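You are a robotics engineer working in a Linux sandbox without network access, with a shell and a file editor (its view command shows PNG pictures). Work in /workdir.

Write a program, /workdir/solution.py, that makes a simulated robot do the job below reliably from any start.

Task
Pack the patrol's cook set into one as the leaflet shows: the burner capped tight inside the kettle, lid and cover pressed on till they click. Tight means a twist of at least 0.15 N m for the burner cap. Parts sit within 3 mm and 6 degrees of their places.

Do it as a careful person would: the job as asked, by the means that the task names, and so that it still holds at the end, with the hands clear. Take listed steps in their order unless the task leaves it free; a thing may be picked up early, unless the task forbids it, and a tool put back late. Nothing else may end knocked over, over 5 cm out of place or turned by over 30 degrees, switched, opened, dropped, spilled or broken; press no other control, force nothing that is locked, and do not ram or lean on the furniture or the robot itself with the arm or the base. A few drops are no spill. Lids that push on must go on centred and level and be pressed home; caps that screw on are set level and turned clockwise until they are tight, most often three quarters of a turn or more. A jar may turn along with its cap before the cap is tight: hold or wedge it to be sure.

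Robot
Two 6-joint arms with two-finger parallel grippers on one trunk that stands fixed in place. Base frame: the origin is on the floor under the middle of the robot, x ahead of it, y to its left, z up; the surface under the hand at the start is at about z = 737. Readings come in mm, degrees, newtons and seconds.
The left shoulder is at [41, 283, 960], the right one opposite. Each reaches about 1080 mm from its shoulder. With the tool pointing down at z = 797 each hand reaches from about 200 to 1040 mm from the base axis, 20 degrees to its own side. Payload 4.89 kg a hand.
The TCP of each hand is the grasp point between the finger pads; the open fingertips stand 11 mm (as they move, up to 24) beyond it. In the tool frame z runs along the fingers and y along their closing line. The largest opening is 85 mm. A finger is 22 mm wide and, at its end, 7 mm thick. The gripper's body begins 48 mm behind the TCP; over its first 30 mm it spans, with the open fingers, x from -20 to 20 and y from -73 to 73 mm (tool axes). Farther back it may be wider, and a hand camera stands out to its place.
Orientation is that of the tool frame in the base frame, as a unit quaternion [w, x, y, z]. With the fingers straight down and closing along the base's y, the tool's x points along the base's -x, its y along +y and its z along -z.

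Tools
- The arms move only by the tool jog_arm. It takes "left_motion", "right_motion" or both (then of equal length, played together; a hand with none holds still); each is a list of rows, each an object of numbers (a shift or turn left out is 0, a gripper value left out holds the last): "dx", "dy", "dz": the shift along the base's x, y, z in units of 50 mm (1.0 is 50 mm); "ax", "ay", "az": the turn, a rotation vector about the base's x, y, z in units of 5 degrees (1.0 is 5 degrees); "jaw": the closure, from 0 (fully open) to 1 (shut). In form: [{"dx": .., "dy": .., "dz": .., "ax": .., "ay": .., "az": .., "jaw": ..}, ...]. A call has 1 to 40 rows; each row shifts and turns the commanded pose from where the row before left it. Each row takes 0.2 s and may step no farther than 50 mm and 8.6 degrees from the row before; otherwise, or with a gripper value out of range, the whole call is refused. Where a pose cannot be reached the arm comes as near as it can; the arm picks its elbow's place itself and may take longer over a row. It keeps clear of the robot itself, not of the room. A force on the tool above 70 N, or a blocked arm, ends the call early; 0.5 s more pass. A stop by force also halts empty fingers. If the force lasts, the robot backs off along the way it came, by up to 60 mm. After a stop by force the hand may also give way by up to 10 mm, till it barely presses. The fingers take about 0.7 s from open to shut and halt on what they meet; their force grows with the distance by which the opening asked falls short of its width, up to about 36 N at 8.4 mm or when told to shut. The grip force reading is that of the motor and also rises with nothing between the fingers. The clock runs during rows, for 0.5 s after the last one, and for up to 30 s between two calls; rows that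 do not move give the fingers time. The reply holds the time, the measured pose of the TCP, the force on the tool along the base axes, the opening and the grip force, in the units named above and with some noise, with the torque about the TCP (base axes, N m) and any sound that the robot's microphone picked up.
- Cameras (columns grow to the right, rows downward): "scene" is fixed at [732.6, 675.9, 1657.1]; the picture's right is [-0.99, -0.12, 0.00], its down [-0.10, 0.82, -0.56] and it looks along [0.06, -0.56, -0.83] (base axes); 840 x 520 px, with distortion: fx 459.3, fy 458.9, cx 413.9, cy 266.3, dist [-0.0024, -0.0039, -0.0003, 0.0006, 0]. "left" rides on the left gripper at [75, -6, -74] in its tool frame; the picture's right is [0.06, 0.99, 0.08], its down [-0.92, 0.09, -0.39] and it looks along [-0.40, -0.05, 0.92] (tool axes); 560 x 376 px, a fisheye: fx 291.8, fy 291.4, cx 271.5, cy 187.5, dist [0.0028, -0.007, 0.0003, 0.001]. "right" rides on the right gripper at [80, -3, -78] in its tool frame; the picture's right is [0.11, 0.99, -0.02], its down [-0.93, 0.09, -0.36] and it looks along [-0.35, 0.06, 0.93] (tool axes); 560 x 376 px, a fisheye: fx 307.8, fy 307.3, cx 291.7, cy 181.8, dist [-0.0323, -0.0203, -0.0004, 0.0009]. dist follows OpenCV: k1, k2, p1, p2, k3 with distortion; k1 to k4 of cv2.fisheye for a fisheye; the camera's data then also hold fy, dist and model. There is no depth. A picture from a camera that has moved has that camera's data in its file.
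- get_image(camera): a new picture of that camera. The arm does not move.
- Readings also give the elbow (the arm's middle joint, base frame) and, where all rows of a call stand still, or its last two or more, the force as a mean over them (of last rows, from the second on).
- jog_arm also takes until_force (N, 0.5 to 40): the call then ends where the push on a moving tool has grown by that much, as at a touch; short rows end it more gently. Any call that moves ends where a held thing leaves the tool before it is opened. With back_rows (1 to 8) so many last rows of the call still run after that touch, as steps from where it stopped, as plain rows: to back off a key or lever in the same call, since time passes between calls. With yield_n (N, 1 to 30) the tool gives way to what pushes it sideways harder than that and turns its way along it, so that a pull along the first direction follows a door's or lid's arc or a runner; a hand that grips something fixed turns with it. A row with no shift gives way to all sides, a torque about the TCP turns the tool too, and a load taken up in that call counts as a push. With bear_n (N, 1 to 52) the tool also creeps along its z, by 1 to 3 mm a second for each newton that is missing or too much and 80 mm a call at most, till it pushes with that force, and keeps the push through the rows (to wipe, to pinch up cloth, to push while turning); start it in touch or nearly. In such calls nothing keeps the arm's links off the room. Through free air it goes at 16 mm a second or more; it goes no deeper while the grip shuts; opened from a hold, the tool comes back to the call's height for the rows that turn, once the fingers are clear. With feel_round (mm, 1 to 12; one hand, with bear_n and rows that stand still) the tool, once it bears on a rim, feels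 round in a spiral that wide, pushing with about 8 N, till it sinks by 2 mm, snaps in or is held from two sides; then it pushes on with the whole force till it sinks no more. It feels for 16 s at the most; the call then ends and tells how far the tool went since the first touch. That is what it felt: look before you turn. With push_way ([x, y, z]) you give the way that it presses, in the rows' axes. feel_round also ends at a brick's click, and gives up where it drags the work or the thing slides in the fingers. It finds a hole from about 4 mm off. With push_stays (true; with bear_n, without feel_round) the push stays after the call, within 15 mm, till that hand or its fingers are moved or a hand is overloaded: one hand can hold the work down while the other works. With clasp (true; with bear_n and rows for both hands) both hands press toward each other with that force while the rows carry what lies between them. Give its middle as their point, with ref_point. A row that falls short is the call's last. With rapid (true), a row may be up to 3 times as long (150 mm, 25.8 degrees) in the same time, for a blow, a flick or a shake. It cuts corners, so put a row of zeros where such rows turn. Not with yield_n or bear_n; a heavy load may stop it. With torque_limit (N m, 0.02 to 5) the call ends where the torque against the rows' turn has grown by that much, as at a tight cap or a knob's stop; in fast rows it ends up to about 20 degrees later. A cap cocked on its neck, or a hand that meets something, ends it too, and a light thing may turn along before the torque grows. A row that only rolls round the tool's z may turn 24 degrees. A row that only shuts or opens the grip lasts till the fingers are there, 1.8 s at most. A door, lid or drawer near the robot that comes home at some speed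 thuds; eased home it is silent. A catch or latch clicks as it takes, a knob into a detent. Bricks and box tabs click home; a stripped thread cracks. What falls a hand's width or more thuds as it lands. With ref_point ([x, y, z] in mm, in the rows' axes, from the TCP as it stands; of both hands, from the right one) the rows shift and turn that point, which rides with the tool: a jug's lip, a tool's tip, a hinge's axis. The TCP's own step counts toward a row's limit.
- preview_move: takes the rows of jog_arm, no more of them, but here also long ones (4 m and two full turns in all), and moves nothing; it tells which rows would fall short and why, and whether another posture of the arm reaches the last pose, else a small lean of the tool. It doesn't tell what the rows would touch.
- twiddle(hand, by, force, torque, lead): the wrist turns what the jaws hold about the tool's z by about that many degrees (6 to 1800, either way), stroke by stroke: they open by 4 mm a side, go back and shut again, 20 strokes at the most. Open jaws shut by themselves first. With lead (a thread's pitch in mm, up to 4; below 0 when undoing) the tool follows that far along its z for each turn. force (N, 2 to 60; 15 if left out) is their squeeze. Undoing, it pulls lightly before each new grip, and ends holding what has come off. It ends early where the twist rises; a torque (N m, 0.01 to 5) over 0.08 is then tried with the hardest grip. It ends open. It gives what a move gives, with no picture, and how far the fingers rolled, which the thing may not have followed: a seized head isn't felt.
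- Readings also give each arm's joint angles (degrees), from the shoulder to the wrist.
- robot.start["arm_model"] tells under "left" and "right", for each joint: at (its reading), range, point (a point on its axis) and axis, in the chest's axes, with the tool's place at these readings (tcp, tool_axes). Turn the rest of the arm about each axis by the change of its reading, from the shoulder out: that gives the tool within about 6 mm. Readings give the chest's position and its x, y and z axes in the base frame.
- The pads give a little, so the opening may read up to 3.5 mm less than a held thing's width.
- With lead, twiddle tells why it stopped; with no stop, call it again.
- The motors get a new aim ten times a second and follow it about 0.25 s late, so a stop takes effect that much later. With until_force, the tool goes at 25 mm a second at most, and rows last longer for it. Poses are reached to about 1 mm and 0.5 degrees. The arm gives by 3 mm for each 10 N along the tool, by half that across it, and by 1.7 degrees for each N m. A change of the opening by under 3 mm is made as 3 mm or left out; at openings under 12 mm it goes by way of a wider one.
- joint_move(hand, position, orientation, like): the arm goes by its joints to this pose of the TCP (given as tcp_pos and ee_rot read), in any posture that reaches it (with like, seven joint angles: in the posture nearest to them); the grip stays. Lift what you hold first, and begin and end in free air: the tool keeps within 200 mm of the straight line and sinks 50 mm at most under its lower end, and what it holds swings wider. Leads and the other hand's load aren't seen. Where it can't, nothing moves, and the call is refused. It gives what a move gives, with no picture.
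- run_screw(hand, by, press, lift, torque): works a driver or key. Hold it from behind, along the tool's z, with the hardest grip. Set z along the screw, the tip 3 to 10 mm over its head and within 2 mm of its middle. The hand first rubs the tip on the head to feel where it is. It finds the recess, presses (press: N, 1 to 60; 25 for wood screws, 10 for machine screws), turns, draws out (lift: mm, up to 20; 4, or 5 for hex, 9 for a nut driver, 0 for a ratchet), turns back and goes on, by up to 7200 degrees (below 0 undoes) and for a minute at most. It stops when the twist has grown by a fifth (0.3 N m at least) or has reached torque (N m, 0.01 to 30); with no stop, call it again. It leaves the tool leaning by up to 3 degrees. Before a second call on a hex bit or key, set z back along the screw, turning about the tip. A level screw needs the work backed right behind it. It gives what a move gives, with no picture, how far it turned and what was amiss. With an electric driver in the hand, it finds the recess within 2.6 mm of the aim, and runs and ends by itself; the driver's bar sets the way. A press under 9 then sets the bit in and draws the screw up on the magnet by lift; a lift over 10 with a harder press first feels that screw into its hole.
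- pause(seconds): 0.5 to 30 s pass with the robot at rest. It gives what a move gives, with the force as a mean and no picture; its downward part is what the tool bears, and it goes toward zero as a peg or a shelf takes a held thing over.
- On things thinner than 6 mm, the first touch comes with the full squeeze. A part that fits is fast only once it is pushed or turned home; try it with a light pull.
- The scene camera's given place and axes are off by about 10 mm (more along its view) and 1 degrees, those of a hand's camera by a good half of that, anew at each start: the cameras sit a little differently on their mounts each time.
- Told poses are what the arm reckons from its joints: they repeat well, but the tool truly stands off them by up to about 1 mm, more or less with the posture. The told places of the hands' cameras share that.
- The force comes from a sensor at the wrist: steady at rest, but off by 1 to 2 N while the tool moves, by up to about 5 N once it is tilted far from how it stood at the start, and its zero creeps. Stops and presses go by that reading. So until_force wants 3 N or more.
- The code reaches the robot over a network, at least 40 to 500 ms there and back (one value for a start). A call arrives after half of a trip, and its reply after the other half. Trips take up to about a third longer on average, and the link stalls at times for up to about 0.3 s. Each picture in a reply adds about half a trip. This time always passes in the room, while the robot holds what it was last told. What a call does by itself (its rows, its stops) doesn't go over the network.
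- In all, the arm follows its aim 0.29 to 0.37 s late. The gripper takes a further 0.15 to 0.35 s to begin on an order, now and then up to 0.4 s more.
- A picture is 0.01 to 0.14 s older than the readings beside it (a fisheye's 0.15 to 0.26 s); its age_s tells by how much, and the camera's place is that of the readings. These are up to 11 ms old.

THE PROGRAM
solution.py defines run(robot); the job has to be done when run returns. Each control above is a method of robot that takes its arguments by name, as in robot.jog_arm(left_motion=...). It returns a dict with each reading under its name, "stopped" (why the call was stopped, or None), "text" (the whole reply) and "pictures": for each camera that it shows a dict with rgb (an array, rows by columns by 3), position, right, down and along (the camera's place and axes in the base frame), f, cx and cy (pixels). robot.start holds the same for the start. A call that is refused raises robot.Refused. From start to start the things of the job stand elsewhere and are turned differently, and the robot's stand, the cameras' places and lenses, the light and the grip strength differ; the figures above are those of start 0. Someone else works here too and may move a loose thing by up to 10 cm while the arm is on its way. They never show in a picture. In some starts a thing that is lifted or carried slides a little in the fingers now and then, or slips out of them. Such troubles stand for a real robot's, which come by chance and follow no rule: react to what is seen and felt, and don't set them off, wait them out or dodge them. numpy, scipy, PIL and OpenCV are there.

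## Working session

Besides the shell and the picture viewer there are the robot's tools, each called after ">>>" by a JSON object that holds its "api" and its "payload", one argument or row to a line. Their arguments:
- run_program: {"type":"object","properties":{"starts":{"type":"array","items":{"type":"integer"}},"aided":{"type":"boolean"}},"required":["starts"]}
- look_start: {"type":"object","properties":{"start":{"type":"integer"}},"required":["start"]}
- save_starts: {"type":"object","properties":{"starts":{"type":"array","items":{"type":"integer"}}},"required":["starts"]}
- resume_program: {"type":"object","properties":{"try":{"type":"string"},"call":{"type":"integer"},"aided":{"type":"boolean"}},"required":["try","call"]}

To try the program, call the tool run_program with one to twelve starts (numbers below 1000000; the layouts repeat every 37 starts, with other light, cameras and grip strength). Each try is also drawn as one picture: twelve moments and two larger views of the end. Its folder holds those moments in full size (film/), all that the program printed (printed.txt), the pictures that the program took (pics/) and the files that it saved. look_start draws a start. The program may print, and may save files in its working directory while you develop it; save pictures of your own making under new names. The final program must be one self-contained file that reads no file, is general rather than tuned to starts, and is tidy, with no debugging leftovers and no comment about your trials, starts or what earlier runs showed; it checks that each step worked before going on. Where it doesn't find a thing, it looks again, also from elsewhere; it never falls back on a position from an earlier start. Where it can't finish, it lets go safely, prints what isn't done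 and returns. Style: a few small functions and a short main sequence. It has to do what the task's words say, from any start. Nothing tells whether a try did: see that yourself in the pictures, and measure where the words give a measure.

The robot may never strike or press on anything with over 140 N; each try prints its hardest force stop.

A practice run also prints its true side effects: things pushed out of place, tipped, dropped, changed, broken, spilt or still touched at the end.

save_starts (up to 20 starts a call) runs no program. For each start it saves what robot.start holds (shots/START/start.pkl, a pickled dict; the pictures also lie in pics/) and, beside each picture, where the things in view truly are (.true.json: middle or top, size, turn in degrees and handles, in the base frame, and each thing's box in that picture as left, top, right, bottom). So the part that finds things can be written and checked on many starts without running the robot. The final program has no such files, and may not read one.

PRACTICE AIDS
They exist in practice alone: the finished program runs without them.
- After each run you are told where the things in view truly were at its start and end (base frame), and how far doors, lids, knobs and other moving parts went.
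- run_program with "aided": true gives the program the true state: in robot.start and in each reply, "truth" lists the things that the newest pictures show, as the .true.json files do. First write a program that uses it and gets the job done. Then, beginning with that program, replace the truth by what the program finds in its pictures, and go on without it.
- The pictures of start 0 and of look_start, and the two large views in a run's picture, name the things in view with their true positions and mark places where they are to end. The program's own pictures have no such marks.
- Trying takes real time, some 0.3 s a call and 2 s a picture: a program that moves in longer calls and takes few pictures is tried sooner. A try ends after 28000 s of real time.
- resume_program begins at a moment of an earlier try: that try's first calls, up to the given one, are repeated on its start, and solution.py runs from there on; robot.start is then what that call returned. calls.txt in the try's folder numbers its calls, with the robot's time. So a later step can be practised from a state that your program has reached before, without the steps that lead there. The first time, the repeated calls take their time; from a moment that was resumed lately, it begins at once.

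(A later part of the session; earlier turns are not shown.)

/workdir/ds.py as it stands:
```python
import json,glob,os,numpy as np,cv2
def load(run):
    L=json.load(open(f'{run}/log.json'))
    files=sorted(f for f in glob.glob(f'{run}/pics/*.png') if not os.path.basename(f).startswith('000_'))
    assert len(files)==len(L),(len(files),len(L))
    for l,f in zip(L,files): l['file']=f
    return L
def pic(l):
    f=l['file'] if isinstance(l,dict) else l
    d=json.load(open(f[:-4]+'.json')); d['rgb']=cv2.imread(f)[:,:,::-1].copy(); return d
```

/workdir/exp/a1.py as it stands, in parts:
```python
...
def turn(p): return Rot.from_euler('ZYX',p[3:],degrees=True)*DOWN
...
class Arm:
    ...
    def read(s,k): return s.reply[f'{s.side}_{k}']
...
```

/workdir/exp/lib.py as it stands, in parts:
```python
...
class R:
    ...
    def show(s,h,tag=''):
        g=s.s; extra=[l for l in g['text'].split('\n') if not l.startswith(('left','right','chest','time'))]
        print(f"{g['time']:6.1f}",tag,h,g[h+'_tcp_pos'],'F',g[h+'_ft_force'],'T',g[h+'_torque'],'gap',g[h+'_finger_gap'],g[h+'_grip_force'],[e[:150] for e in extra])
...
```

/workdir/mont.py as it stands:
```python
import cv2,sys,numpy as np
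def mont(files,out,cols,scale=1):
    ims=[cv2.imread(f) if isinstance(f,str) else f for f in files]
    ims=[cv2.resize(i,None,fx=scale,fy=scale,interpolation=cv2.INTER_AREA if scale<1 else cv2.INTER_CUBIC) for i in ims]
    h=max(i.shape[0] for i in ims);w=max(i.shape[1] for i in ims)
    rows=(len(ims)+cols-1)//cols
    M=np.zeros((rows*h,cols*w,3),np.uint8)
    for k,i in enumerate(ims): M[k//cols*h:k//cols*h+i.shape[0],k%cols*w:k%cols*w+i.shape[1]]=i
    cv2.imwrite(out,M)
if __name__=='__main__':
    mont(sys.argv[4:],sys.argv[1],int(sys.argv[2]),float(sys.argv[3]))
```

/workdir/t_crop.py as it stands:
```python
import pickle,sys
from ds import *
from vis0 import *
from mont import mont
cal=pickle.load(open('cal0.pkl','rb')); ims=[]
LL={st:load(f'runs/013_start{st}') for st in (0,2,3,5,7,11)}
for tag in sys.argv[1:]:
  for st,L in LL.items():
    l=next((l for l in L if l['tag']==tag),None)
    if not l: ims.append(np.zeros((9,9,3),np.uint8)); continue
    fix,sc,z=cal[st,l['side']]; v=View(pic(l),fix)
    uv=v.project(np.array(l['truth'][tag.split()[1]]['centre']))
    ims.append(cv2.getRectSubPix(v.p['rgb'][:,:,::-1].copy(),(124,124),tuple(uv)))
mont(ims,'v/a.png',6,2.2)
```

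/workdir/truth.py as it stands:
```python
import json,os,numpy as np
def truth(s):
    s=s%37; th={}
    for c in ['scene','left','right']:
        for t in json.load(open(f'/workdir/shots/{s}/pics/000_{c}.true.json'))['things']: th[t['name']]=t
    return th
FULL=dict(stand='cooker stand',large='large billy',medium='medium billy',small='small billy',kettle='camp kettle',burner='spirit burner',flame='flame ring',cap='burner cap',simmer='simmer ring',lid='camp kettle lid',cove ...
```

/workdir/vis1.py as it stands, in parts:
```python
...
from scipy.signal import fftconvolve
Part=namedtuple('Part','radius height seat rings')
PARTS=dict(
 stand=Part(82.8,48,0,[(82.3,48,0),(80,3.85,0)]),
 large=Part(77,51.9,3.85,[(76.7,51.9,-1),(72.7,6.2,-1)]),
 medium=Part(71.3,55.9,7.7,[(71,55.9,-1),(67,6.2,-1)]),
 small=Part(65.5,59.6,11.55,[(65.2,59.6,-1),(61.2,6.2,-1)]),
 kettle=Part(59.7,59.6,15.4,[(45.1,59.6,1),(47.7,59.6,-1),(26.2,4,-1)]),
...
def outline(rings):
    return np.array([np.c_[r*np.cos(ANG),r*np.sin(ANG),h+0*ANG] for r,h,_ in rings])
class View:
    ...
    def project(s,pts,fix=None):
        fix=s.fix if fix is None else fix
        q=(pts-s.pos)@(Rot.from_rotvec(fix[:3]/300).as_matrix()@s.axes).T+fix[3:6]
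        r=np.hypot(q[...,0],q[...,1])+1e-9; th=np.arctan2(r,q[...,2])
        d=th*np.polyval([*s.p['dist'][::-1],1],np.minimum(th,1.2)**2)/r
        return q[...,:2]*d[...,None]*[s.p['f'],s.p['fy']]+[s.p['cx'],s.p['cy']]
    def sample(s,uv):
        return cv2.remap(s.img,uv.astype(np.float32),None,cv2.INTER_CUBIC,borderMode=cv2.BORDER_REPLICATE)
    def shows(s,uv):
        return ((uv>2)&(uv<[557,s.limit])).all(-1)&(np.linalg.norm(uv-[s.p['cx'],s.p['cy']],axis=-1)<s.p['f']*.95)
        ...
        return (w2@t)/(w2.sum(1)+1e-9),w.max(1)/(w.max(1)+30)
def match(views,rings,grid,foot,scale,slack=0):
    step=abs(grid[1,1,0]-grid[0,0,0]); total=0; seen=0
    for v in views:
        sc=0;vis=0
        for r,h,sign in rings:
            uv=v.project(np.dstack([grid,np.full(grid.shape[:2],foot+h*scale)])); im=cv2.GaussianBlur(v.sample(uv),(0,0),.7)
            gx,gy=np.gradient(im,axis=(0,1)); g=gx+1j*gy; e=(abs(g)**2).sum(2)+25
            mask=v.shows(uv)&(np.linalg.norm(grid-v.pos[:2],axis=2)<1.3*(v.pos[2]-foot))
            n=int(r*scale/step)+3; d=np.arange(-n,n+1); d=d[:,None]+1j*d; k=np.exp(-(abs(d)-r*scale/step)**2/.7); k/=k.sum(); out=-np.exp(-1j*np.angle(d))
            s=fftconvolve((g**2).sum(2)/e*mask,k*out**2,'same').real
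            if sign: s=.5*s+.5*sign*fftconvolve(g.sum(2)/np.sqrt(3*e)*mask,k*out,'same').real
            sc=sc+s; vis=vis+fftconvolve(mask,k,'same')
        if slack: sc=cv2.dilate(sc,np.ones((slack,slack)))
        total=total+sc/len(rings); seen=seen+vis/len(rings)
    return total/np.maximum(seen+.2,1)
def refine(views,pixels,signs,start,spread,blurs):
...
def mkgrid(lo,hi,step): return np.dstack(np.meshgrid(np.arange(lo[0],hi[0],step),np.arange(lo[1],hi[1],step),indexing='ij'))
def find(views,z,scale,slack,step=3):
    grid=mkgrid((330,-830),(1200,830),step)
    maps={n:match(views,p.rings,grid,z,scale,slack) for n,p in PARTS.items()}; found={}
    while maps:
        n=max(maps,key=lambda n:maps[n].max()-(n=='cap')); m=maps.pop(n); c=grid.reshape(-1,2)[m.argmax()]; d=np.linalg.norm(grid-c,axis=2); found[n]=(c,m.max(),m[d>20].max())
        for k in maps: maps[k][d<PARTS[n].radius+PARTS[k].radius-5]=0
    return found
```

```bash
cd /workdir && cat > t_col.py <<'EOF'
from ds import *
from vis1 import *
from truth import FULL
inv={v:k for k,v in FULL.items()}
patch=dict(stand=(40,30),large=(40,40),medium=(40,40),small=(35,45),kettle=(25,55),burner=(12,22),flame=(13,17),cap=(12,19),simmer=(19,13),lid=(32,9),cover=(50,54))
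S={n:[] for n in PARTS}
def add(v,T,tag):
    for n,t in T.items():
        if n not in PARTS: continue
        c=np.r_[t['centre'][:2],t['foot_top_z'][0]]; uv=v.project(c+outline([(*patch[n],0)]))
        if v.shows(uv).all() and np.linalg.norm(c[:2]-v.pos[:2])<1.1*(v.pos[2]-c[2]):
            r,g,b=v.sample(uv)[0].mean(0); S[n].append([(g-r)/(g+r),(r-b)/(r+b),(g-b)/(g+b),(r+g+b)/3/np.median(v.img)])
for f in glob.glob('shots/*/pics/000_[lr]*.png'):
    add(View(pic(f),np.zeros(6),225),{inv.get(t['name']):t for t in json.load(open(f[:-4]+'.true.json'))['things']},f)
for st in (0,2,3,5,7,11):
    for l in load(f'runs/013_start{st}')[:24]: add(View(pic(l),np.zeros(6),225),l['truth'],l['file'])
np.set_printoptions(precision=2,suppress=True,linewidth=200)
for n,s in S.items(): print(n.ljust(7),len(s),*np.percentile(s,[0,5,50,95,100],axis=0).T)
EOF
python3 t_col.py; python3 - <<'EOF'
import sys; sys.path.insert(0,'/workdir')
from truth import *
for s in range(37):
    T=truth(s); L=[t for n,t in T.items() if n not in FULL.values()]
    if not L: print(s,'none'); continue
    l=L[0]; a=np.radians(l['yaw']); R=np.array([[np.cos(a),np.sin(a)],[-np.sin(a),np.cos(a)]])
    d={n:np.linalg.norm(np.maximum(abs(R@(np.array(T[f]['centre'][:2])-l['centre'][:2]))-np.array(l['size'][:2])/2,0)) for n,f in FULL.items() if f in T}
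    n=min(d,key=d.get); print(s,len(L),l['yaw'],n,round(d[n]),'stand',round(d['stand']),end=' | ')
EOF
```

```text
stand   17 [0.13 0.14 0.2  0.25 0.26] [-0.2  -0.19 -0.11 -0.01  0.03] [-0.03 -0.02  0.11  0.22  0.23] [0.52 0.56 0.69 0.85 0.86]
large   36 [-0.06 -0.03 -0.    0.04  0.05] [-0.14 -0.09  0.    0.05  0.07] [-0.1  -0.06 -0.01  0.03  0.05] [1.33 1.39 1.86 2.42 2.53]
medium  32 [-0.07 -0.06 -0.02  0.04  0.07] [-0.09 -0.08  0.02  0.11  0.12] [-0.07 -0.07 -0.01  0.05  0.08] [0.99 1.07 1.44 1.84 2.31]
small   78 [-0.07 -0.05 -0.02  0.02  0.06] [-0.11 -0.05  0.02  0.09  0.11] [-0.06 -0.05 -0.    0.06  0.08] [0.96 1.12 1.44 2.02 2.21]
kettle  79 [-0.06 -0.06 -0.01  0.03  0.08] [-0.1  -0.07  0.01  0.12  0.15] [-0.08 -0.04 -0.01  0.07  0.09] [0.67 0.82 1.17 1.65 1.76]
burner  71 [-0.29 -0.24 -0.18 -0.07  0.03] [0.19 0.35 0.58 0.77 0.94] [0.2  0.23 0.46 0.68 0.91] [0.41 0.54 0.75 1.22 1.54]
flame   86 [-0.19 -0.12 -0.06 -0.    0.03] [-0.08 -0.03  0.09  0.19  0.25] [-0.07 -0.03  0.03  0.1   0.14] [0.7  0.83 1.15 1.81 2.2 ]
cap     83 [-0.11 -0.08 -0.01  0.06  0.09] [-0.21 -0.15 -0.01  0.11  0.14] [-0.16 -0.11 -0.02  0.06  0.1 ] [0.33 0.46 0.59 0.85 0.92]
simmer  82 [-0.25 -0.24 -0.16 -0.05  0.01] [0.1  0.31 0.54 0.79 0.85] [0.11 0.2  0.41 0.69 0.76] [0.64 0.77 1.05 1.68 2.06]
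lid     21 [-0.08 -0.06 -0.01  0.04  0.06] [-0.15 -0.09 -0.01  0.09  0.16] [-0.09 -0.07 -0.02  0.08  0.09] [1.1  1.11 1.41 2.25 2.36]
cover   17 [0.14 0.14 0.19 0.27 0.31] [-0.2  -0.17 -0.08  0.03  0.06] [0.05 0.05 0.12 0.21 0.24] [0.71 0.73 0.84 1.01 1.02]
0 none
1 none
2 none
3 none
4 none
5 none
6 none
7 none
8 none
9 none
10 none
11 none
12 none
13 1 -66.0 cover 117 stand 251 | 14 none
15 none
16 none
17 none
18 none
19 none
20 none
21 none
22 none
23 none
24 none
25 none
26 none
27 none
28 none
29 none
30 none
31 none
32 none
33 none
34 none
35 none
36 none
```

```bash
cd /workdir && python3 - <<'EOF'
s=open('vis1.py').read()
s=s.replace("Part=namedtuple('Part','radius height seat rings')","Part=namedtuple('Part','radius height seat rings tint')\nGREEN,BRASS,GREY,ANY=(-1.25,1,0),(0,1,-1.35),(0,-1,1.2),(0,0,0)")
import re
for n,t in dict(stand='GREEN',large='GREY',medium='GREY',small='GREY',kettle='GREY',burner='BRASS',flame='ANY',cap='GREY',simmer='ANY',lid='GREY',cover='GREEN').items():
    s=re.sub(rf"( {n}=Part\(.*\])\)",rf"\1,{t})",s)
s=s.replace("def match(views,rings,grid,foot,scale,slack=0):","def match(views,part,grid,foot,scale,slack=0):\n    rings=part.rings")
s=s.replace("        if slack: sc=","        sc=sc+3*vis*np.minimum(0,cv2.blur(im@part.tint/(im.mean(2)+5),(int(part.radius/step),)*2))\n        if slack: sc=")
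s=s.replace("match(views,p.rings,grid","match(views,p,grid")
s+='''
def calibrate(views,places,z,scale,zspread,blurs,names=None):
    names=names or list(places); rings=[(i,r) for i,n in enumerate(names) for r in PARTS[n].rings if r[1]>8]
    owner=[i for i,_ in rings]; pts=outline([r for _,r in rings]); fixes=list({id(v.fix):v.fix for v in views}.values())
    def pixels(v,x):
        feet=np.c_[x[14:].reshape(-1,2),np.full(len(names),x[12])]
        return v.project(pts*x[13]+feet[owner,None],x[:6] if v.fix is fixes[0] else x[6:12])
    x,q=refine(views,pixels,[r[2] for _,r in rings],np.r_[fixes[0],fixes[1],z,scale,np.ravel([places[n] for n in names])],np.r_[[6]*12,zspread,.03,[10]*2*len(names)],blurs)
    fixes[0][:]=x[:6]; fixes[1][:]=x[6:12]; places.update(zip(names,x[14:].reshape(-1,2)))
    return x[12],x[13],q
'''
open('vis1.py','w').write(s)
EOF
cat > t_det.py <<'EOF'
import pickle,time
from ds import *
from vis1 import *
np.set_printoptions(precision=1,suppress=True,linewidth=200)
cal0=pickle.load(open('cal0.pkl','rb')); out={}
for st in (0,2,3,5,7,11):
    L=load(f'runs/013_start{st}'); T=L[23]['truth']; t=time.time(); fix=dict(left=np.zeros(6),right=np.zeros(6))
    V=[View(pic(l),fix[l['side']]) for l in L[:24]]; S=[v for v,l in zip(V,L) if l['tag']=='survey']
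    F=find(S,740,1,3); show=lambda F:print(st,round(time.time()-t),*[f"{n}:{np.linalg.norm(c-T[n]['centre'][:2]):.0f}/{s:.2f}/{s2:.2f}" for n,(c,s,s2) in F.items()])
    show(F); P={n:f[0] for n,f in F.items()}
    z,sc,q=calibrate(V,P,740,1,10,(8,8,6,6,4,4,3,2,2),['stand','cover','lid','simmer','flame','cap'])
    print('  ',round(z,1),round(sc,3),round(q,2),fix)
    F=find(S,z,sc,0,2); show(F); P={n:f[0] for n,f in F.items()}
    z,sc,q=calibrate(V,P,z,sc,10,(3,2,1.5,1.5))
    print('  ',round(z,1),round(sc,3),round(q,2),fix)
    zt=cal0[st,'left'][2]
    for f,v in zip(fix.values(),(V[0],V[-1])): f[3:]-=v.axes[:,2]*(zt-z)
    z,sc,q=calibrate(V,P,zt,sc,.01,(1.5,1.5,1,1))
    print('  ',round(z,1),round(sc,3),round(q,2),fix,'true',round(cal0[st,'left'][1],3),round(time.time()-t))
    e=np.array([P[n]-T[n]['centre'][:2] for n in P]); print('   err',e.mean(0),e.std(0))
    for s in fix: out[st,s]=(fix[s],sc,z)
pickle.dump(out,open('cal1.pkl','wb'))
EOF
python3 t_det.py
```

```text
0 7 simmer:3/0.85/0.54 lid:4/0.81/0.33 stand:2/0.76/0.49 flame:2/0.73/0.22 small:2/0.64/0.47 cover:3/0.62/0.28 large:2/0.59/0.35 medium:1/0.55/0.22 kettle:2/0.48/0.22 burner:0/0.43/0.17 cap:2/0.80/0.40
   737.9 1.009 0.83 {'left': array([-0.4,  0.8,  1.2,  1.6,  1.4, -1.9]), 'right': array([ 0.4,  0.1,  1. , -1.5, -2.2,  0. ])}
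0 21 simmer:1/0.84/0.45 flame:1/0.80/0.35 lid:2/0.79/0.27 stand:2/0.73/0.41 cover:1/0.64/0.16 small:2/0.59/0.38 large:1/0.56/0.25 kettle:1/0.54/0.17 medium:1/0.53/0.17 burner:1/0.44/0.17 cap:1/0.80/0.38
   738.5 1.012 0.74 {'left': array([-0.3,  0.6,  1. ,  2. ,  1.1, -0.7]), 'right': array([ 0.2, -0. ,  0.8, -0.8, -2.4,  0.4])}
   737.3 1.012 0.69 {'left': array([-0.3,  0.6,  1. ,  1.9,  1.6, -1.7]), 'right': array([ 0.1, -0. ,  0.8, -0.8, -2. , -0.7])} true 1.015 22
   err [-0.2 -0.2] [0.5 0.4]
2 6 simmer:10/0.84/0.49 stand:11/0.58/0.49 lid:11/0.58/0.42 large:8/0.57/0.34 small:11/0.53/0.48 medium:8/0.51/0.23 cover:9/0.48/0.27 burner:10/0.47/0.22 flame:17/0.46/0.26 kettle:16/0.39/0.25 cap:11/0.64/0.40
   736.3 0.977 0.81 {'left': array([ 2. ,  0.1, -1.5, -1.9,  1.1, -5.4]), 'right': array([ 1.5, -4.2, -0.8, -2.5, -4.6,  3.9])}
2 20 simmer:1/0.88/0.46 lid:1/0.84/0.37 stand:1/0.69/0.44 cover:1/0.68/0.11 flame:1/0.66/0.26 large:1/0.61/0.33 small:2/0.60/0.39 medium:3/0.57/0.23 burner:1/0.50/0.19 kettle:1/0.43/0.20 cap:1/0.77/0.35
   735.0 0.981 0.72 {'left': array([ 1.9,  0. , -1.4, -1.8,  1.7, -6.7]), 'right': array([ 1.4, -4. , -0.5, -2.9, -4.2,  2.7])}
   735.9 0.981 0.67 {'left': array([ 1.9,  0. , -1.4, -1.7,  1.2, -5.9]), 'right': array([ 1.4, -4. , -0.5, -3. , -4.6,  3.5])} true 0.98 21
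   err [-0.2 -0.3] [0.5 0.3]
3 6 lid:6/0.79/0.40 simmer:6/0.76/0.39 stand:9/0.69/0.46 cover:4/0.61/0.25 flame:9/0.56/0.24 small:8/0.49/0.49 large:8/0.47/0.36 kettle:8/0.45/0.23 medium:6/0.45/0.29 burner:6/0.39/0.18 cap:6/0.67/0.42
   745.3 1.0 0.81 {'left': array([ 0.5,  2.3, -2.2, -5.2,  8.3, -1.4]), 'right': array([-0.4, -2.6, -0.6,  4.8,  0. ,  2. ])}
3 21 flame:0/0.85/0.42 lid:0/0.80/0.25 simmer:1/0.80/0.33 stand:1/0.70/0.42 cover:0/0.67/0.18 small:1/0.53/0.42 kettle:1/0.52/0.17 medium:0/0.50/0.37 large:2/0.49/0.30 burner:0/0.41/0.12 cap:2/0.70/0.30
   744.6 1.003 0.71 {'left': array([ 0.8,  2.2, -2.2, -5.1,  8.7, -1.6]), 'right': array([-0.6, -2.9, -0.6,  5.1, -0.1,  0.5])}
   746.1 1.002 0.66 {'left': array([ 0.8,  2.2, -2.1, -5.1,  8.2, -0.3]), 'right': array([-0.6, -2.9, -0.6,  5.1, -0.7,  1.8])} true 1.005 22
   err [-0.4  0.2] [0.9 0.5]
5 6 lid:2/0.83/0.40 stand:9/0.66/0.51 simmer:7/0.62/0.39 medium:376/0.60/0.50 flame:1/0.60/0.27 cover:3/0.53/0.29 small:160/0.52/0.50 kettle:8/0.47/0.24 burner:2/0.42/0.25 large:325/0.34/0.28 cap:3/0.72/0.41
   748.2 0.963 0.86 {'left': array([ 1.8, -1.7, -0.8, -1.3,  0. , -8.9]), 'right': array([ 0.5,  0.5,  0.6,  1.6, -6.1,  4.8])}
5 21 flame:1/0.88/0.44 simmer:1/0.86/0.45 lid:0/0.83/0.32 stand:1/0.74/0.44 cover:1/0.69/0.12 large:2/0.67/0.31 small:1/0.63/0.50 medium:1/0.62/0.30 kettle:1/0.55/0.20 burner:1/0.45/0.22 cap:1/0.77/0.34
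   750.3 0.967 0.81 {'left': array([ 1.7, -1.9, -0.7, -1.1, -0.9, -7.2]), 'right': array([ 0.3,  0.7,  0.7,  1.3, -7.3,  7.1])}
   746.2 0.967 0.76 {'left': array([  1.7,  -2. ,  -0.7,  -0.9,   0.7, -11. ]), 'right': array([ 0.2,  0.7,  0.7,  1.3, -5.5,  3.4])} true 0.967 24
   err [-0.1  0.1] [0.4 0.3]
7 9 lid:3/0.81/0.37 stand:3/0.69/0.51 simmer:4/0.67/0.41 cover:4/0.67/0.32 large:4/0.60/0.43 small:3/0.60/0.40 kettle:5/0.47/0.27 medium:10/0.44/0.30 flame:7/0.43/0.19 burner:7/0.36/0.19 cap:3/0.66/0.36
   744.0 0.996 0.82 {'left': array([ 2.9, -0.7, -1.6, -2.1,  6.3,  1. ]), 'right': array([ 1.8,  2. ,  3.8, -2.5,  2. , -0. ])}
7 30 flame:1/0.81/0.42 simmer:2/0.80/0.44 lid:2/0.79/0.30 cover:1/0.68/0.26 stand:1/0.68/0.27 small:1/0.62/0.39 kettle:1/0.61/0.20 large:0/0.60/0.38 medium:2/0.43/0.23 burner:2/0.42/0.16 cap:1/0.67/0.33
   742.1 0.997 0.72 {'left': array([ 3. , -0.8, -1.5, -2. ,  7.1, -0.3]), 'right': array([ 1.6,  1.8,  3.8, -2.5,  2.6, -2.8])}
   748.1 0.996 0.68 {'left': array([ 2.9, -0.7, -1.5, -2.3,  4.8,  5.1]), 'right': array([ 1.6,  1.7,  3.8, -2.5,  0.4,  2.6])} true 1.0 31
   err [ 0.1 -0.3] [0.5 0.5]
11 9 simmer:5/0.90/0.51 lid:8/0.85/0.36 flame:1/0.79/0.27 stand:2/0.71/0.50 small:3/0.68/0.54 large:0/0.67/0.34 cover:2/0.63/0.29 medium:3/0.58/0.28 kettle:2/0.48/0.25 burner:8/0.47/0.20 cap:8/0.77/0.48
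   743.1 0.958 0.84 {'left': array([ 1.9,  3.4, -0.7, -0.1,  0.5, -6.1]), 'right': array([ 0.5,  1.1,  0.4, -2.1, -2.3,  3.4])}
11 30 simmer:1/0.90/0.49 flame:1/0.85/0.40 lid:3/0.84/0.31 stand:2/0.73/0.44 cover:1/0.68/0.15 small:2/0.65/0.42 large:0/0.63/0.36 medium:1/0.58/0.20 kettle:1/0.57/0.20 burner:1/0.45/0.14 cap:1/0.70/0.44
   741.5 0.963 0.74 {'left': array([ 2. ,  3.1, -0.6,  0.1,  1.1, -7.2]), 'right': array([ 0.2,  1. ,  0.3, -1.9, -1.9,  1.5])}
   742.9 0.963 0.69 {'left': array([ 2. ,  3.1, -0.6,  0.2,  0.6, -6. ]), 'right': array([ 0.2,  1. ,  0.3, -1.9, -2.5,  2.7])} true 0.966 31
   err [-0.1 -0.4] [0.6 0.5]
```

```bash
cd /workdir && cat >> vis1.py <<'EOF'
def locate(v,part,guess,foot,scale,span,zs=1.):
    m=span+part.radius+5; grid=mkgrid(guess-m,guess+m,1.)
    s=match([v],part,grid,foot,scale); s[np.linalg.norm(grid-guess,axis=2)>span]=-1; c=grid.reshape(-1,2)[s.argmax()]
    pts=outline(part.rings)*scale
    x,q=refine([v],lambda v,x:v.project(pts+x),[r[2] for r in part.rings],np.r_[c,foot],np.array([5,5,zs]),(2,1.5,1.5,1,1,1))
    return x,s.max(),q,s[np.linalg.norm(grid-c,axis=2)>20].max()
EOF
cat > t_loc.py <<'EOF'
import pickle,time,collections
from ds import *
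from vis1 import *
np.set_printoptions(precision=1,suppress=True,linewidth=200)
cal=pickle.load(open('cal1.pkl','rb')); E=collections.defaultdict(list)
for st in (0,2,3,5,7,11):
    L=load(f'runs/013_start{st}'); done=set()
    for l in L[24:]:
        k,n=l['tag'].split()
        if k not in('view','pre','near','stack') or l['tag'] in done or l['truth'][n]['tilt']>1: continue
        if (st,l['tag']) in((5,'stack simmer'),(7,'stack simmer')): break
        done.add(l['tag']); fix,sc,z=cal[st,l['side']]; v=View(pic(l),fix,240 if k in('view','stack') else 373); t=np.array(l['truth'][n]['centre'][:2])
        foot=z+(PARTS[n].seat-dict(cap=3.4,lid=1.2,cover=1.2).get(n,0))*sc*(k=='stack')
        x,s,q,s2=locate(v,PARTS[n],t+.3,foot,sc,60)
        a=np.radians(l['pose'][3]); e=np.array([[np.cos(a),np.sin(a)],[-np.sin(a),np.cos(a)]])@(x[:2]-t)
        E[k,n].append([*e,x[2]-foot,s,q,s2])
for k in('view','pre','near','stack'):
    for n in PARTS:
        e=np.array(E[k,n])
        if len(e): print(k,n.ljust(7),'mean',e[:,:3].mean(0),'sd',e[:,:3].std(0),'max',round(np.hypot(e[:,0],e[:,1]).max(),1),'score %.2f q %.2f second %.2f'%(e[:,3].min(),e[:,4].min(),e[:,5].max()))
EOF
python3 t_loc.py
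```

```text
view stand   mean [ 0.2  0.  -0.7] sd [0.6 0.3 0.7] max 1.0 score 0.54 q 0.52 second 0.26
view large   mean [ 0.  -0.3  0.3] sd [0.4 0.3 0.4] max 0.7 score 0.53 q 0.64 second 0.26
view medium  mean [-0.3 -0.4  0.4] sd [0.5 0.5 0.6] max 1.2 score 0.53 q 0.65 second 0.29
view small   mean [ 0.1 -0.3  0.2] sd [0.4 0.5 0.3] max 0.8 score 0.54 q 0.65 second 0.29
view kettle  mean [ 0.1  0.2 -0.8] sd [0.3 0.3 0.3] max 0.7 score 0.70 q 0.82 second 0.16
view burner  mean [ 0.   0.1 -0.9] sd [0.4 0.4 0.4] max 1.0 score 0.48 q 0.59 second 0.11
view flame   mean [ 0.3  0.3 -1. ] sd [0.5 0.3 0.3] max 0.9 score 0.80 q 0.76 second 0.16
view cap     mean [-0.1  0.1 -0.3] sd [0.2 0.3 0.5] max 0.5 score 0.66 q 0.81 second 0.23
view simmer  mean [ 0.1 -0.  -0.9] sd [0.3 0.5 0.9] max 1.1 score 0.73 q 0.71 second 0.14
view lid     mean [-0.4  0.   0.5] sd [0.5 0.4 0.1] max 0.9 score 0.80 q 0.84 second 0.10
view cover   mean [0.1 0.  0.5] sd [0.3 0.2 0.4] max 0.5 score 0.56 q 0.63 second 0.07
pre stand   mean [-0.3  0.8 -0.2] sd [0.5 0.5 0.7] max 2.2 score 0.43 q 0.40 second 0.21
pre large   mean [-0.4 -0.4  0.3] sd [0.3 0.4 0.2] max 1.3 score 0.49 q 0.43 second 0.21
pre medium  mean [ 0.  -0.4  0.4] sd [0.5 0.6 0.4] max 1.4 score 0.36 q 0.42 second 0.20
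pre small   mean [-0.2 -0.5  0.4] sd [0.3 0.5 0.3] max 1.3 score 0.51 q 0.55 second 0.17
pre kettle  mean [ 0.6  0.2 -0.4] sd [0.2 0.5 0.4] max 1.1 score 0.61 q 0.69 second 0.22
pre burner  mean [ 0.8  0.  -0.8] sd [0.5 0.4 0.5] max 1.4 score 0.54 q 0.59 second 0.19
pre flame   mean [ 0.6  0.3 -0.5] sd [0.5 0.3 0.4] max 1.3 score 0.76 q 0.77 second 0.18
pre cap     mean [ 1.1 -0.  -1.1] sd [0.7 0.3 0.4] max 1.9 score 0.48 q 0.50 second 0.32
pre simmer  mean [ 0.5 -0.  -0.2] sd [0.5 0.6 0.9] max 1.4 score 0.67 q 0.74 second 0.21
pre lid     mean [-0.6  0.2  0.5] sd [0.5 0.3 0.1] max 1.2 score 0.70 q 0.72 second 0.12
pre cover   mean [-0.   0.5  0.4] sd [0.3 0.2 0.6] max 0.7 score 0.44 q 0.55 second 0.12
near stand   mean [-0.3  0.4  0.1] sd [0.7 0.8 0.5] max 1.9 score 0.39 q 0.34 second 0.21
near large   mean [-0.3 -0.2  0.2] sd [0.3 0.7 0.2] max 1.1 score 0.43 q 0.37 second 0.22
near medium  mean [ 0.2 -0.2  0.1] sd [0.6 0.9 0.4] max 2.0 score 0.42 q 0.39 second 0.17
near small   mean [-0.1 -0.4  0.1] sd [0.3 0.5 0.3] max 1.2 score 0.45 q 0.46 second 0.16
near kettle  mean [ 0.7  0.2 -0.2] sd [0.2 0.6 0.4] max 1.3 score 0.57 q 0.65 second 0.22
near burner  mean [1.  0.1 0.1] sd [0.6 0.5 0.5] max 1.8 score 0.54 q 0.54 second 0.17
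near flame   mean [0.7 0.3 0.1] sd [0.6 0.3 0.5] max 1.5 score 0.70 q 0.65 second 0.21
near cap     mean [ 1.   0.1 -0.9] sd [0.5 0.5 0.2] max 2.1 score 0.51 q 0.54 second 0.27
near simmer  mean [0.6 0.  0.1] sd [0.5 0.5 0.7] max 1.3 score 0.71 q 0.62 second 0.22
near lid     mean [-0.5  0.2  0.5] sd [0.4 0.3 0.1] max 0.9 score 0.57 q 0.64 second 0.21
near cover   mean [-0.1  0.4  0.4] sd [0.3 0.3 0.5] max 0.8 score 0.38 q 0.56 second 0.10
stack large   mean [-0.1 -0.3  0.7] sd [0.2 0.3 0.3] max 0.8 score 0.60 q 0.70 second 0.27
stack medium  mean [-0.2 -0.   0.6] sd [0.4 0.4 0.7] max 0.9 score 0.59 q 0.65 second 0.30
stack small   mean [-0.3 -0.2  0.4] sd [0.1 0.1 0.3] max 0.5 score 0.56 q 0.64 second 0.29
stack kettle  mean [ 0.4  0.3 -0.8] sd [0.5 0.4 0.4] max 1.1 score 0.73 q 0.89 second 0.27
stack burner  mean [ 0.1  0.2 -0.2] sd [0.4 0.4 0.3] max 0.9 score 0.46 q 0.55 second 0.13
stack flame   mean [ 0.2  0.4 -0.7] sd [0.3 0.2 0.3] max 0.9 score 0.71 q 0.78 second 0.23
stack cap     mean [-0.8 -0.   0.2] sd [0.9 0.3 0.7] max 2.0 score 0.47 q 0.47 second 0.32
stack simmer  mean [ 0.4  0.1 -0.2] sd [0.3 0.6 0.7] max 1.2 score 0.73 q 0.72 second 0.23
stack lid     mean [-9.1 -3.1  0.6] sd [15.1  6.   0.4] max 37.8 score 0.08 q 0.46 second 0.22
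stack cover   mean [0.1 0.3 0.5] sd [0.2 0.4 0.4] max 0.9 score 0.62 q 0.66 second 0.07
```

```bash
cd /workdir && cat > t_geo3.py <<'EOF'
import pickle,time,collections
from ds import *
from vis1 import *
np.set_printoptions(precision=1,suppress=True,linewidth=200)
cal=pickle.load(open('cal1.pkl','rb')); LL={st:load(f'runs/013_start{st}') for st in (0,2,3,5,7,11)}
extra=dict(stand=[(82.3,48,0),(79.7,48,1),(80,3.85,-1)],large=[(76.9,51.9,-1),(74.9,51.9,1),(72.7,6.2,-1)],medium=[(71.2,55.9,-1),(69.2,55.9,1),(67,6.2,-1)],small=[(65.4,59.6,-1),(63.4,59.6,1),(61.2,6.2,-1)])
for n,p in PARTS.items():
    V=[];C=[];R=np.array(extra.get(n,p.rings))
    for st,L in LL.items():
        for i,l in enumerate(L):
            if l['tag']=='near '+n and l['truth'][n]['tilt']==0:
                fix,sc,z=cal[st,l['side']]
                for m in L[i-2:i+1]:
                    v=View(pic(m),fix,240 if 'view' in m['tag'] else 373); v.k=len(C); v.sc=sc; v.z=z; V.append(v)
                C.append(l['truth'][n]['centre'][:2]); break
    k=len(R)*2
    def pixels(v,x): return v.project(outline(np.c_[x[:k].reshape(-1,2),R[:,2]])*v.sc+np.r_[x[k:].reshape(-1,2)[v.k],v.z])
    x,q=refine(V,pixels,R[:,2],np.r_[R[:,:2].ravel(),np.ravel(C)],np.r_[[2]*k,[1]*2*len(C)],(1.5,1.5,1.5,1,1,1,1,1,1,1,1))
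    print(n,x[:k].reshape(-1,2).round(2).tolist(),round(q,2))
EOF
python3 t_geo3.py
```

```text
stand [[82.6, 47.06], [80.81, 48.07], [79.0, 5.51]] 0.52
large [[76.97, 52.07], [75.19, 51.09], [73.09, 5.3]] 0.62
medium [[71.21, 56.05], [69.47, 55.03], [67.34, 5.4]] 0.6
small [[65.43, 59.59], [63.7, 58.61], [61.51, 5.12]] 0.62
kettle [[44.62, 60.62], [46.96, 60.9], [25.93, 5.24]] 0.73
burner [[18.12, 25.9], [19.75, 26.57], [24.1, 18.88]] 0.72
flame [[10.34, 18.63], [15.7, 18.41]] 0.85
cap [[23.56, 19.86]] 0.67
simmer [[11.32, 14.67], [27.22, 14.37]] 0.77
lid [[47.79, 9.23], [10.59, 21.68]] 0.75
cover [[81.31, 53.45], [14.9, 75.1]] 0.57
```

```bash
cd /workdir && python3 - <<'EOF'
import re
s=open('vis1.py').read()
R=dict(stand=[(82.6,47.3,0),(79.3,5,-1)],large=[(77,52,-1),(75.2,51.1,1),(73.1,5.3,-1)],medium=[(71.2,56,-1),(69.5,55,1),(67.3,5.3,-1)],small=[(65.4,59.6,-1),(63.7,58.6,1),(61.5,5.3,-1)],
kettle=[(44.6,60.6,1),(47,60.8,-1),(25.9,5.2,-1)],burner=[(18.1,25.9,1),(19.8,26.4,-1),(24.1,18.8,0)],flame=[(10.3,18.5,1),(15.7,18.4,-1)],cap=[(23.6,19.7,0)],simmer=[(11.3,14.6,1),(27.2,14.4,0)],lid=[(47.8,9.2,0),(10.6,21.7,1)],cover=[(81.3,53.5,0),(14.9,75,0)])
for n,r in R.items(): s=re.sub(rf"( {n}=Part\([^\[]*)\[.*\]",rf"\g<1>{r}",s)
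open('vis1.py','w').write(s)
EOF
cat > t_hand.py <<'EOF'
import pickle,time,collections,sys
from ds import *
from vis1 import *
sys.path.insert(0,'exp'); import a1
np.set_printoptions(precision=1,suppress=True,linewidth=200)
cal=pickle.load(open('cal1.pkl','rb')); LL={st:load(f'runs/013_start{st}') for st in (0,2,3,5,7,11)}
for n,p in PARTS.items():
  for st,L in LL.items():
    i=next((i for i,l in enumerate(L) if l['tag']=='carried '+n and l['gap']>1.5),None)
    if i is None or L[i]['pose'][4]<-5 and n=='flame': continue
    l=L[i];g=L[i-2]; fix,sc,z=cal[st,l['side']]; v=View(pic(l),fix,373)
    R0=a1.turn(g['pose']); R=a1.turn(l['pose']); pivot=np.array([0,0,19.])
    foot=np.r_[g['truth'][n]['centre'][:2],z]
    def tool(P): return (P+foot-g['pose'][:3])@R0.as_matrix()
    def world(P,x): return ((P-pivot)@Rot.from_rotvec([x[3],x[4],0],degrees=True).as_matrix().T+pivot+x[:3])@R.as_matrix().T+l['pose'][:3]
    pts=tool(outline(p.rings)*sc)
    x,q=refine([v],lambda v,x:v.project(world(pts,x)),[r[2] for r in p.rings],np.zeros(5),np.array([3,.5,3,3 if a1.PARTS[n].wall else .7,3]),(8,6,4,3,2,2,1.5,1.5,1,1))
    c=world(tool(np.array([0,0,p.height*sc/2])),x); e=R.inv().apply(c-l['truth'][n]['centre'])
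    print(n.ljust(7),st,x,'err',e,'tilt',l['truth'][n]['tilt'],'q',round(q,2))
EOF
python3 t_det.py | grep -E "true|err"; python3 t_hand.py; python3 t_loc.py | grep -E "^(view|stack)"
```

```text
   737.3 1.014 0.69 {'left': array([-0.5,  0.6,  1.1,  1.9,  1.1, -1.7]), 'right': array([ 0.8, -0.1,  0.9, -0.8, -1.6, -0.1])} true 1.015 34
   err [ 0.1 -0.1] [0.4 0.3]
   735.9 0.98 0.65 {'left': array([ 2.2, -0.1, -1.4, -1.6,  1.4, -5.5]), 'right': array([ 1.5, -4.3, -0.5, -2.7, -4.8,  3. ])} true 0.98 34
   err [-0.  -0.2] [0.5 0.3]
   746.1 1.006 0.65 {'left': array([ 0.3,  2.1, -2.2, -5. ,  7.4, -0. ]), 'right': array([-0.1, -2.7, -0.6,  5. , -0.3,  3. ])} true 1.005 36
   err [0.  0.2] [0.4 0.4]
   746.2 0.967 0.74 {'left': array([  1.6,  -1.9,  -0.7,  -1. ,   0.6, -10.5]), 'right': array([ 0.6,  0.7,  0.8,  1.3, -5.4,  4. ])} true 0.967 34
   err [-0.   0.1] [0.4 0.3]
   748.1 1.0 0.67 {'left': array([ 2.5, -0.7, -1.5, -2.3,  4.1,  5.2]), 'right': array([ 2. ,  1.9,  3.6, -2.6,  0.6,  3.9])} true 1.0 31
   err [ 0.5 -0.4] [0.4 0.3]
   742.9 0.966 0.68 {'left': array([ 1.9,  3.3, -0.6,  0.1,  0.1, -5.7]), 'right': array([ 0.5,  1.2,  0.3, -2.2, -2.6,  3.8])} true 0.966 30
   err [ 0.3 -0.4] [0.4 0.6]
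stand   0 [ 0.2  0.4 -1.9  1.7  0.9] err [-0.4  0.4 -1.2] tilt 1 q 0.33
stand   2 [-0.6 -0.1  0.2  0.5 -0.2] err [-0.6  0.4  0.4] tilt 0 q 0.33
stand   3 [-0.8  0.2 -0.9 -0.6  0.1] err [-0.6  0.2 -0.4] tilt 0 q 0.38
stand   5 [-0.1  0.6 -0.5 -0.4 -0.2] err [-0.1  0.4 -0.7] tilt 0 q 0.38
stand   7 [-0.5  0.3 -2.2  0.9  0.8] err [-0.7  0.  -1.1] tilt 0 q 0.36
stand   11 [-0.1  0.2 -1.  -0.6 -0.3] err [-0.3  0.5 -1.2] tilt 0 q 0.39
large   0 [-0.  -0.1  0.  -3.9  0.1] err [-0.5  0.  -0.1] tilt 4 q 0.44
large   2 [-0.2 -0.   0.2  0.1 -0. ] err [-0.7 -0.7 -0.5] tilt 0 q 0.55
large   3 [ 0.5 -0.4  0.7  4.2 -0.1] err [0.1 0.4 0.6] tilt 4 q 0.53
large   5 [-1.  -0.2 -0.4  0.3  0. ] err [-0.9  0.1 -0.4] tilt 1 q 0.48
large   7 [-0.6 -0.6  0.4  1.3 -0.2] err [ 0.2 -0.7  0.3] tilt 1 q 0.6
large   11 [-0.9 -0.2  0.2  0.5 -0.1] err [ 0.3 -0.5 -0.8] tilt 0 q 0.58
medium  0 [-0.1 -0.4  0.1  1.2 -0.1] err [-0.4 -0.1 -0.7] tilt 1 q 0.57
medium  2 [-0.2 -0.5  0.6 -0.8 -0.2] err [-0.9  0.5 -0.7] tilt 1 q 0.55
medium  3 [-0.2 -0.1 -0.2  3.6 -0.3] err [ 0.4 -0.8 -0.6] tilt 3 q 0.55
medium  5 [ 0.3 -0.  -0.1 -0.1 -0.1] err [ 0.1  0.5 -0.1] tilt 0 q 0.56
medium  7 [-0.7  0.2 -0.4 -0.7  0. ] err [-0.5  0.1 -0.4] tilt 1 q 0.52
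medium  11 [ 0.  -0.2 -0.   0.3  0.1] err [-0.1 -0.4 -0.1] tilt 0 q 0.6
small   0 [ 0.2 -0.3 -0.5  2.8  0. ] err [-0.1  0.  -1.5] tilt 3 q 0.53
small   2 [ 0.1 -0.2  0.3  0.3  0. ] err [-0.2  0.2  0. ] tilt 0 q 0.55
small   3 [-0.3 -0.2 -0.5  2.  -0. ] err [-0.  -1.  -0.3] tilt 2 q 0.56
small   5 [-0.1 -0.5 -0.5  0.1 -0.1] err [ 0.5  0.1 -0.4] tilt 0 q 0.54
small   7 [ 0.1 -0.5 -0.5  0.  -0.2] err [ 0.1 -0.6 -0. ] tilt 1 q 0.61
small   11 [-0.4 -0.  -0.7  0.1 -0. ] err [-0.1 -0.7 -0.5] tilt 0 q 0.58
kettle  0 [-0.4  0.1  0.6 -0.2 -0.2] err [-0.5  0.   0.8] tilt 0 q 0.62
kettle  2 [-0.  -0.4  0.3  0.   0.1] err [0.2 0.6 0.5] tilt 0 q 0.56
kettle  3 [-1.  -0.  -0.5  0.   0.1] err [ 0.5  0.8 -0.6] tilt 0 q 0.57
kettle  5 [ 0.2  0.9 -0.4  1.3 -0.5] err [-0.8 -0.6  0.5] tilt 1 q 0.55
kettle  7 [ 0.  -0.1 -0.1  0.3 -0.3] err [-0.5  0.3 -0.5] tilt 0 q 0.56
kettle  11 [-0.6 -0.3  0.1 -0.2  0.2] err [-0.3  0.  -0.1] tilt 0 q 0.56
burner  0 [-0.4  0.9  3.2 -0.  -0.4] err [-0.3  0.5 -0.1] tilt 0 q 0.74
burner  2 [-0.3 -0.3  0.4 -0.1 -1.2] err [-0.7  0.   0. ] tilt 0 q 0.78
burner  3 [-1.8  0.5  1.   0.3 -3.1] err [-1.7  0.6  1.4] tilt 0 q 0.43
burner  5 [-0.6 -0.1 -0.2  0.1 -1. ] err [-0.1  0.2 -0.2] tilt 0 q 0.61
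burner  7 [ 0.2  0.2 -0.5  0.  -1.2] err [-0.7  0.4  0.3] tilt 0 q 0.68
burner  11 [-1.1  0.7 -0.3  0.3 -1.5] err [-0.8 -0.4  0. ] tilt 0 q 0.65
flame   0 [-1.   0.2  0.1 -0.  -0. ] err [-0.5  0.5 -0. ] tilt 0 q 0.93
flame   3 [-1.4  0.3  0.3 -0.1 -1.1] err [-1.6  0.8 -0.2] tilt 0 q 0.8
flame   5 [-1.4  0.   0.3 -0.1 -0.4] err [-0.5  0.7  0.1] tilt 0 q 0.76
flame   7 [-1.5  0.5  0.  -0.  -0.9] err [-0.9  0.3  0.4] tilt 1 q 0.92
flame   11 [-0.5  0.6  0.3  0.1 -0.8] err [-1.1  0.6  0.4] tilt 1 q 0.95
cap     0 [-3.5 -0.4  2.4 -0.1 -0. ] err [-3.3  0.5  2.8] tilt 0 q 0.79
cap     3 [-1.8 -0.2  2.2 -0.  -2. ] err [-2.5 -0.4  2.4] tilt 1 q 0.57
cap     5 [-1.9  0.3  1.3 -0.4 -1.7] err [-2.   0.4  1.9] tilt 0 q 0.63
cap     7 [-2.9 -0.8  0.9 -0.1  0.4] err [-3.5  0.6  1. ] tilt 0 q 0.84
cap     11 [-3.2 -0.4  1.5 -0.1  0.4] err [-3.3  0.1  1.3] tilt 1 q 0.87
simmer  0 [-0.4  0.7 -0.   0.   0.1] err [-0.6  0.6 -0.4] tilt 1 q 0.92
simmer  3 [-0.2  1.  -0.1 -0.1 -1.5] err [-0.4  0.4  0.1] tilt 0 q 0.61
simmer  5 [-0.6 -0.2 -0.4  0.  -0.2] err [-0.6  0.6 -0.4] tilt 0 q 0.8
simmer  7 [-0.3 -0.2 -0.8 -0.3 -0.1] err [-0.4  0.3 -0.3] tilt 0 q 0.86
simmer  11 [-0.3 -0.2  0.3 -0.2 -0.2] err [ 0.1 -0.9  0.7] tilt 0 q 0.82
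lid     0 [ 0.4  0.3 -0.2  1.2 -0.2] err [-0.5 -0.2 -0.5] tilt 3 q 0.38
lid     3 [-0.5  0.6 -0.6  0.1 -0.1] err [-0.5  0.8 -0.5] tilt 0 q 0.52
lid     5 [-0.2 -0.1  0.1 -0.   0.4] err [-0.2  0.3 -0.2] tilt 1 q 0.57
lid     7 [-0.3  0.3 -0.5  0.3  0.3] err [-0.3 -0.1 -0.4] tilt 1 q 0.57
lid     11 [ 0.5  0.3 -0.4 -0.1  0. ] err [-0.2  0.3 -1. ] tilt 1 q 0.6
cover   0 [-0.1  0.2 -0.7 -0.4  0.2] err [-0.8  0.4 -0.4] tilt 0 q 0.63
cover   3 [-0.  -0.   0.1 -0.1 -0. ] err [-0.1  0.9 -0.7] tilt 0 q 0.64
cover   5 [-0.   0.3  0.4 -0.3  0.2] err [-0.   0.5  0.4] tilt 0 q 0.52
cover   7 [-0.2 -0.5 -0.   0.1  0. ] err [-1.1 -0.1  0.3] tilt 1 q 0.61
cover   11 [-0.   0.5 -0.3 -0.3  0. ] err [-0.6  0.2 -0.5] tilt 0 q 0.63
view stand   mean [ 0.1  0.2 -0.2] sd [0.5 0.3 0.4] max 1.0 score 0.58 q 0.59 second 0.20
view large   mean [ 0.2 -0.3 -0.1] sd [0.4 0.3 0.3] max 0.8 score 0.56 q 0.67 second 0.20
view medium  mean [-0.  -0.4 -0.1] sd [0.5 0.5 0.3] max 1.2 score 0.59 q 0.68 second 0.22
view small   mean [ 0.1 -0.4 -0.1] sd [0.4 0.5 0.2] max 0.9 score 0.51 q 0.61 second 0.22
view kettle  mean [ 0.1  0.2 -0.1] sd [0.3 0.3 0.1] max 0.7 score 0.74 q 0.84 second 0.16
view burner  mean [ 0.3  0.2 -0.6] sd [0.4 0.4 0.2] max 1.0 score 0.49 q 0.79 second 0.11
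view flame   mean [ 0.3  0.3 -0.3] sd [0.5 0.3 0.2] max 1.0 score 0.80 q 0.87 second 0.16
view cap     mean [-0.2  0.   0.5] sd [0.3 0.3 0.3] max 0.6 score 0.65 q 0.76 second 0.21
view simmer  mean [ 0.1  0.  -0.2] sd [0.3 0.5 0.6] max 0.8 score 0.73 q 0.78 second 0.14
view lid     mean [ 0.1  0.  -0.2] sd [0.5 0.4 0.1] max 0.8 score 0.80 q 0.89 second 0.10
view cover   mean [ 0.5  0.1 -0. ] sd [0.3 0.2 0.2] max 0.9 score 0.58 q 0.65 second 0.07
stack large   mean [ 0.1 -0.3  0.1] sd [0.3 0.3 0.2] max 0.8 score 0.59 q 0.68 second 0.24
stack medium  mean [ 0.2 -0.1 -0. ] sd [0.4 0.4 0.2] max 1.0 score 0.59 q 0.66 second 0.24
stack small   mean [-0.2 -0.2  0.2] sd [0.2 0.2 0.2] max 0.5 score 0.54 q 0.63 second 0.26
stack kettle  mean [ 0.2  0.3 -0. ] sd [0.4 0.4 0.2] max 1.0 score 0.74 q 0.90 second 0.27
stack burner  mean [0.  0.2 0.1] sd [0.3 0.4 0.2] max 0.8 score 0.46 q 0.71 second 0.13
stack flame   mean [ 0.1  0.4 -0.1] sd [0.3 0.2 0.2] max 0.8 score 0.71 q 0.87 second 0.22
stack cap     mean [-0.5 -0.1  0.3] sd [0.8 0.1 0.7] max 1.7 score 0.46 q 0.52 second 0.32
stack simmer  mean [0.3 0.1 0.1] sd [0.5 0.6 0.5] max 1.1 score 0.74 q 0.81 second 0.23
stack lid     mean [-8.5 -3.3  0.1] sd [15.1  6.3  0.1] max 37.5 score 0.08 q 0.42 second 0.22
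stack cover   mean [ 0.4  0.3 -0.1] sd [0.1 0.4 0.3] max 1.0 score 0.63 q 0.67 second 0.07
```

```bash
cd /workdir && sed -i 's/^extra=.*/extra=dict(cap=[(21.8,19.6,-1),(23.9,17,1)],stand=[(82.6,47.5,0),(80.8,48,1),(79.3,5,-1)])/; s/for m in L\[i-2:i+1\]:/for m in L[i-2:i+2]:/' t_geo3.py && python3 t_geo3.py; python3 t_crop.py 'view cap' 'pre cap' 'view flame' 'stack flame'
```

```text
stand [[82.43, 47.74], [80.65, 48.67], [78.78, 6.32]] 0.5
large [[76.89, 52.7], [75.15, 51.73], [72.94, 6.05]] 0.57
medium [[71.13, 56.58], [69.36, 55.56], [67.18, 6.05]] 0.59
small [[65.36, 60.29], [63.65, 59.35], [61.33, 6.03]] 0.56
kettle [[44.51, 60.85], [46.87, 61.04], [25.85, 5.59]] 0.66
burner [[18.1, 26.35], [19.72, 26.93], [24.05, 19.52]] 0.67
flame [[10.3, 19.07], [15.65, 18.9]] 0.81
cap [[22.44, 20.79], [23.94, 19.48]] 0.48
simmer [[11.29, 15.26], [27.17, 14.96]] 0.72
lid [[47.67, 9.51], [10.55, 22.18]] 0.71
cover [[81.03, 53.95], [14.8, 75.36]] 0.59
```

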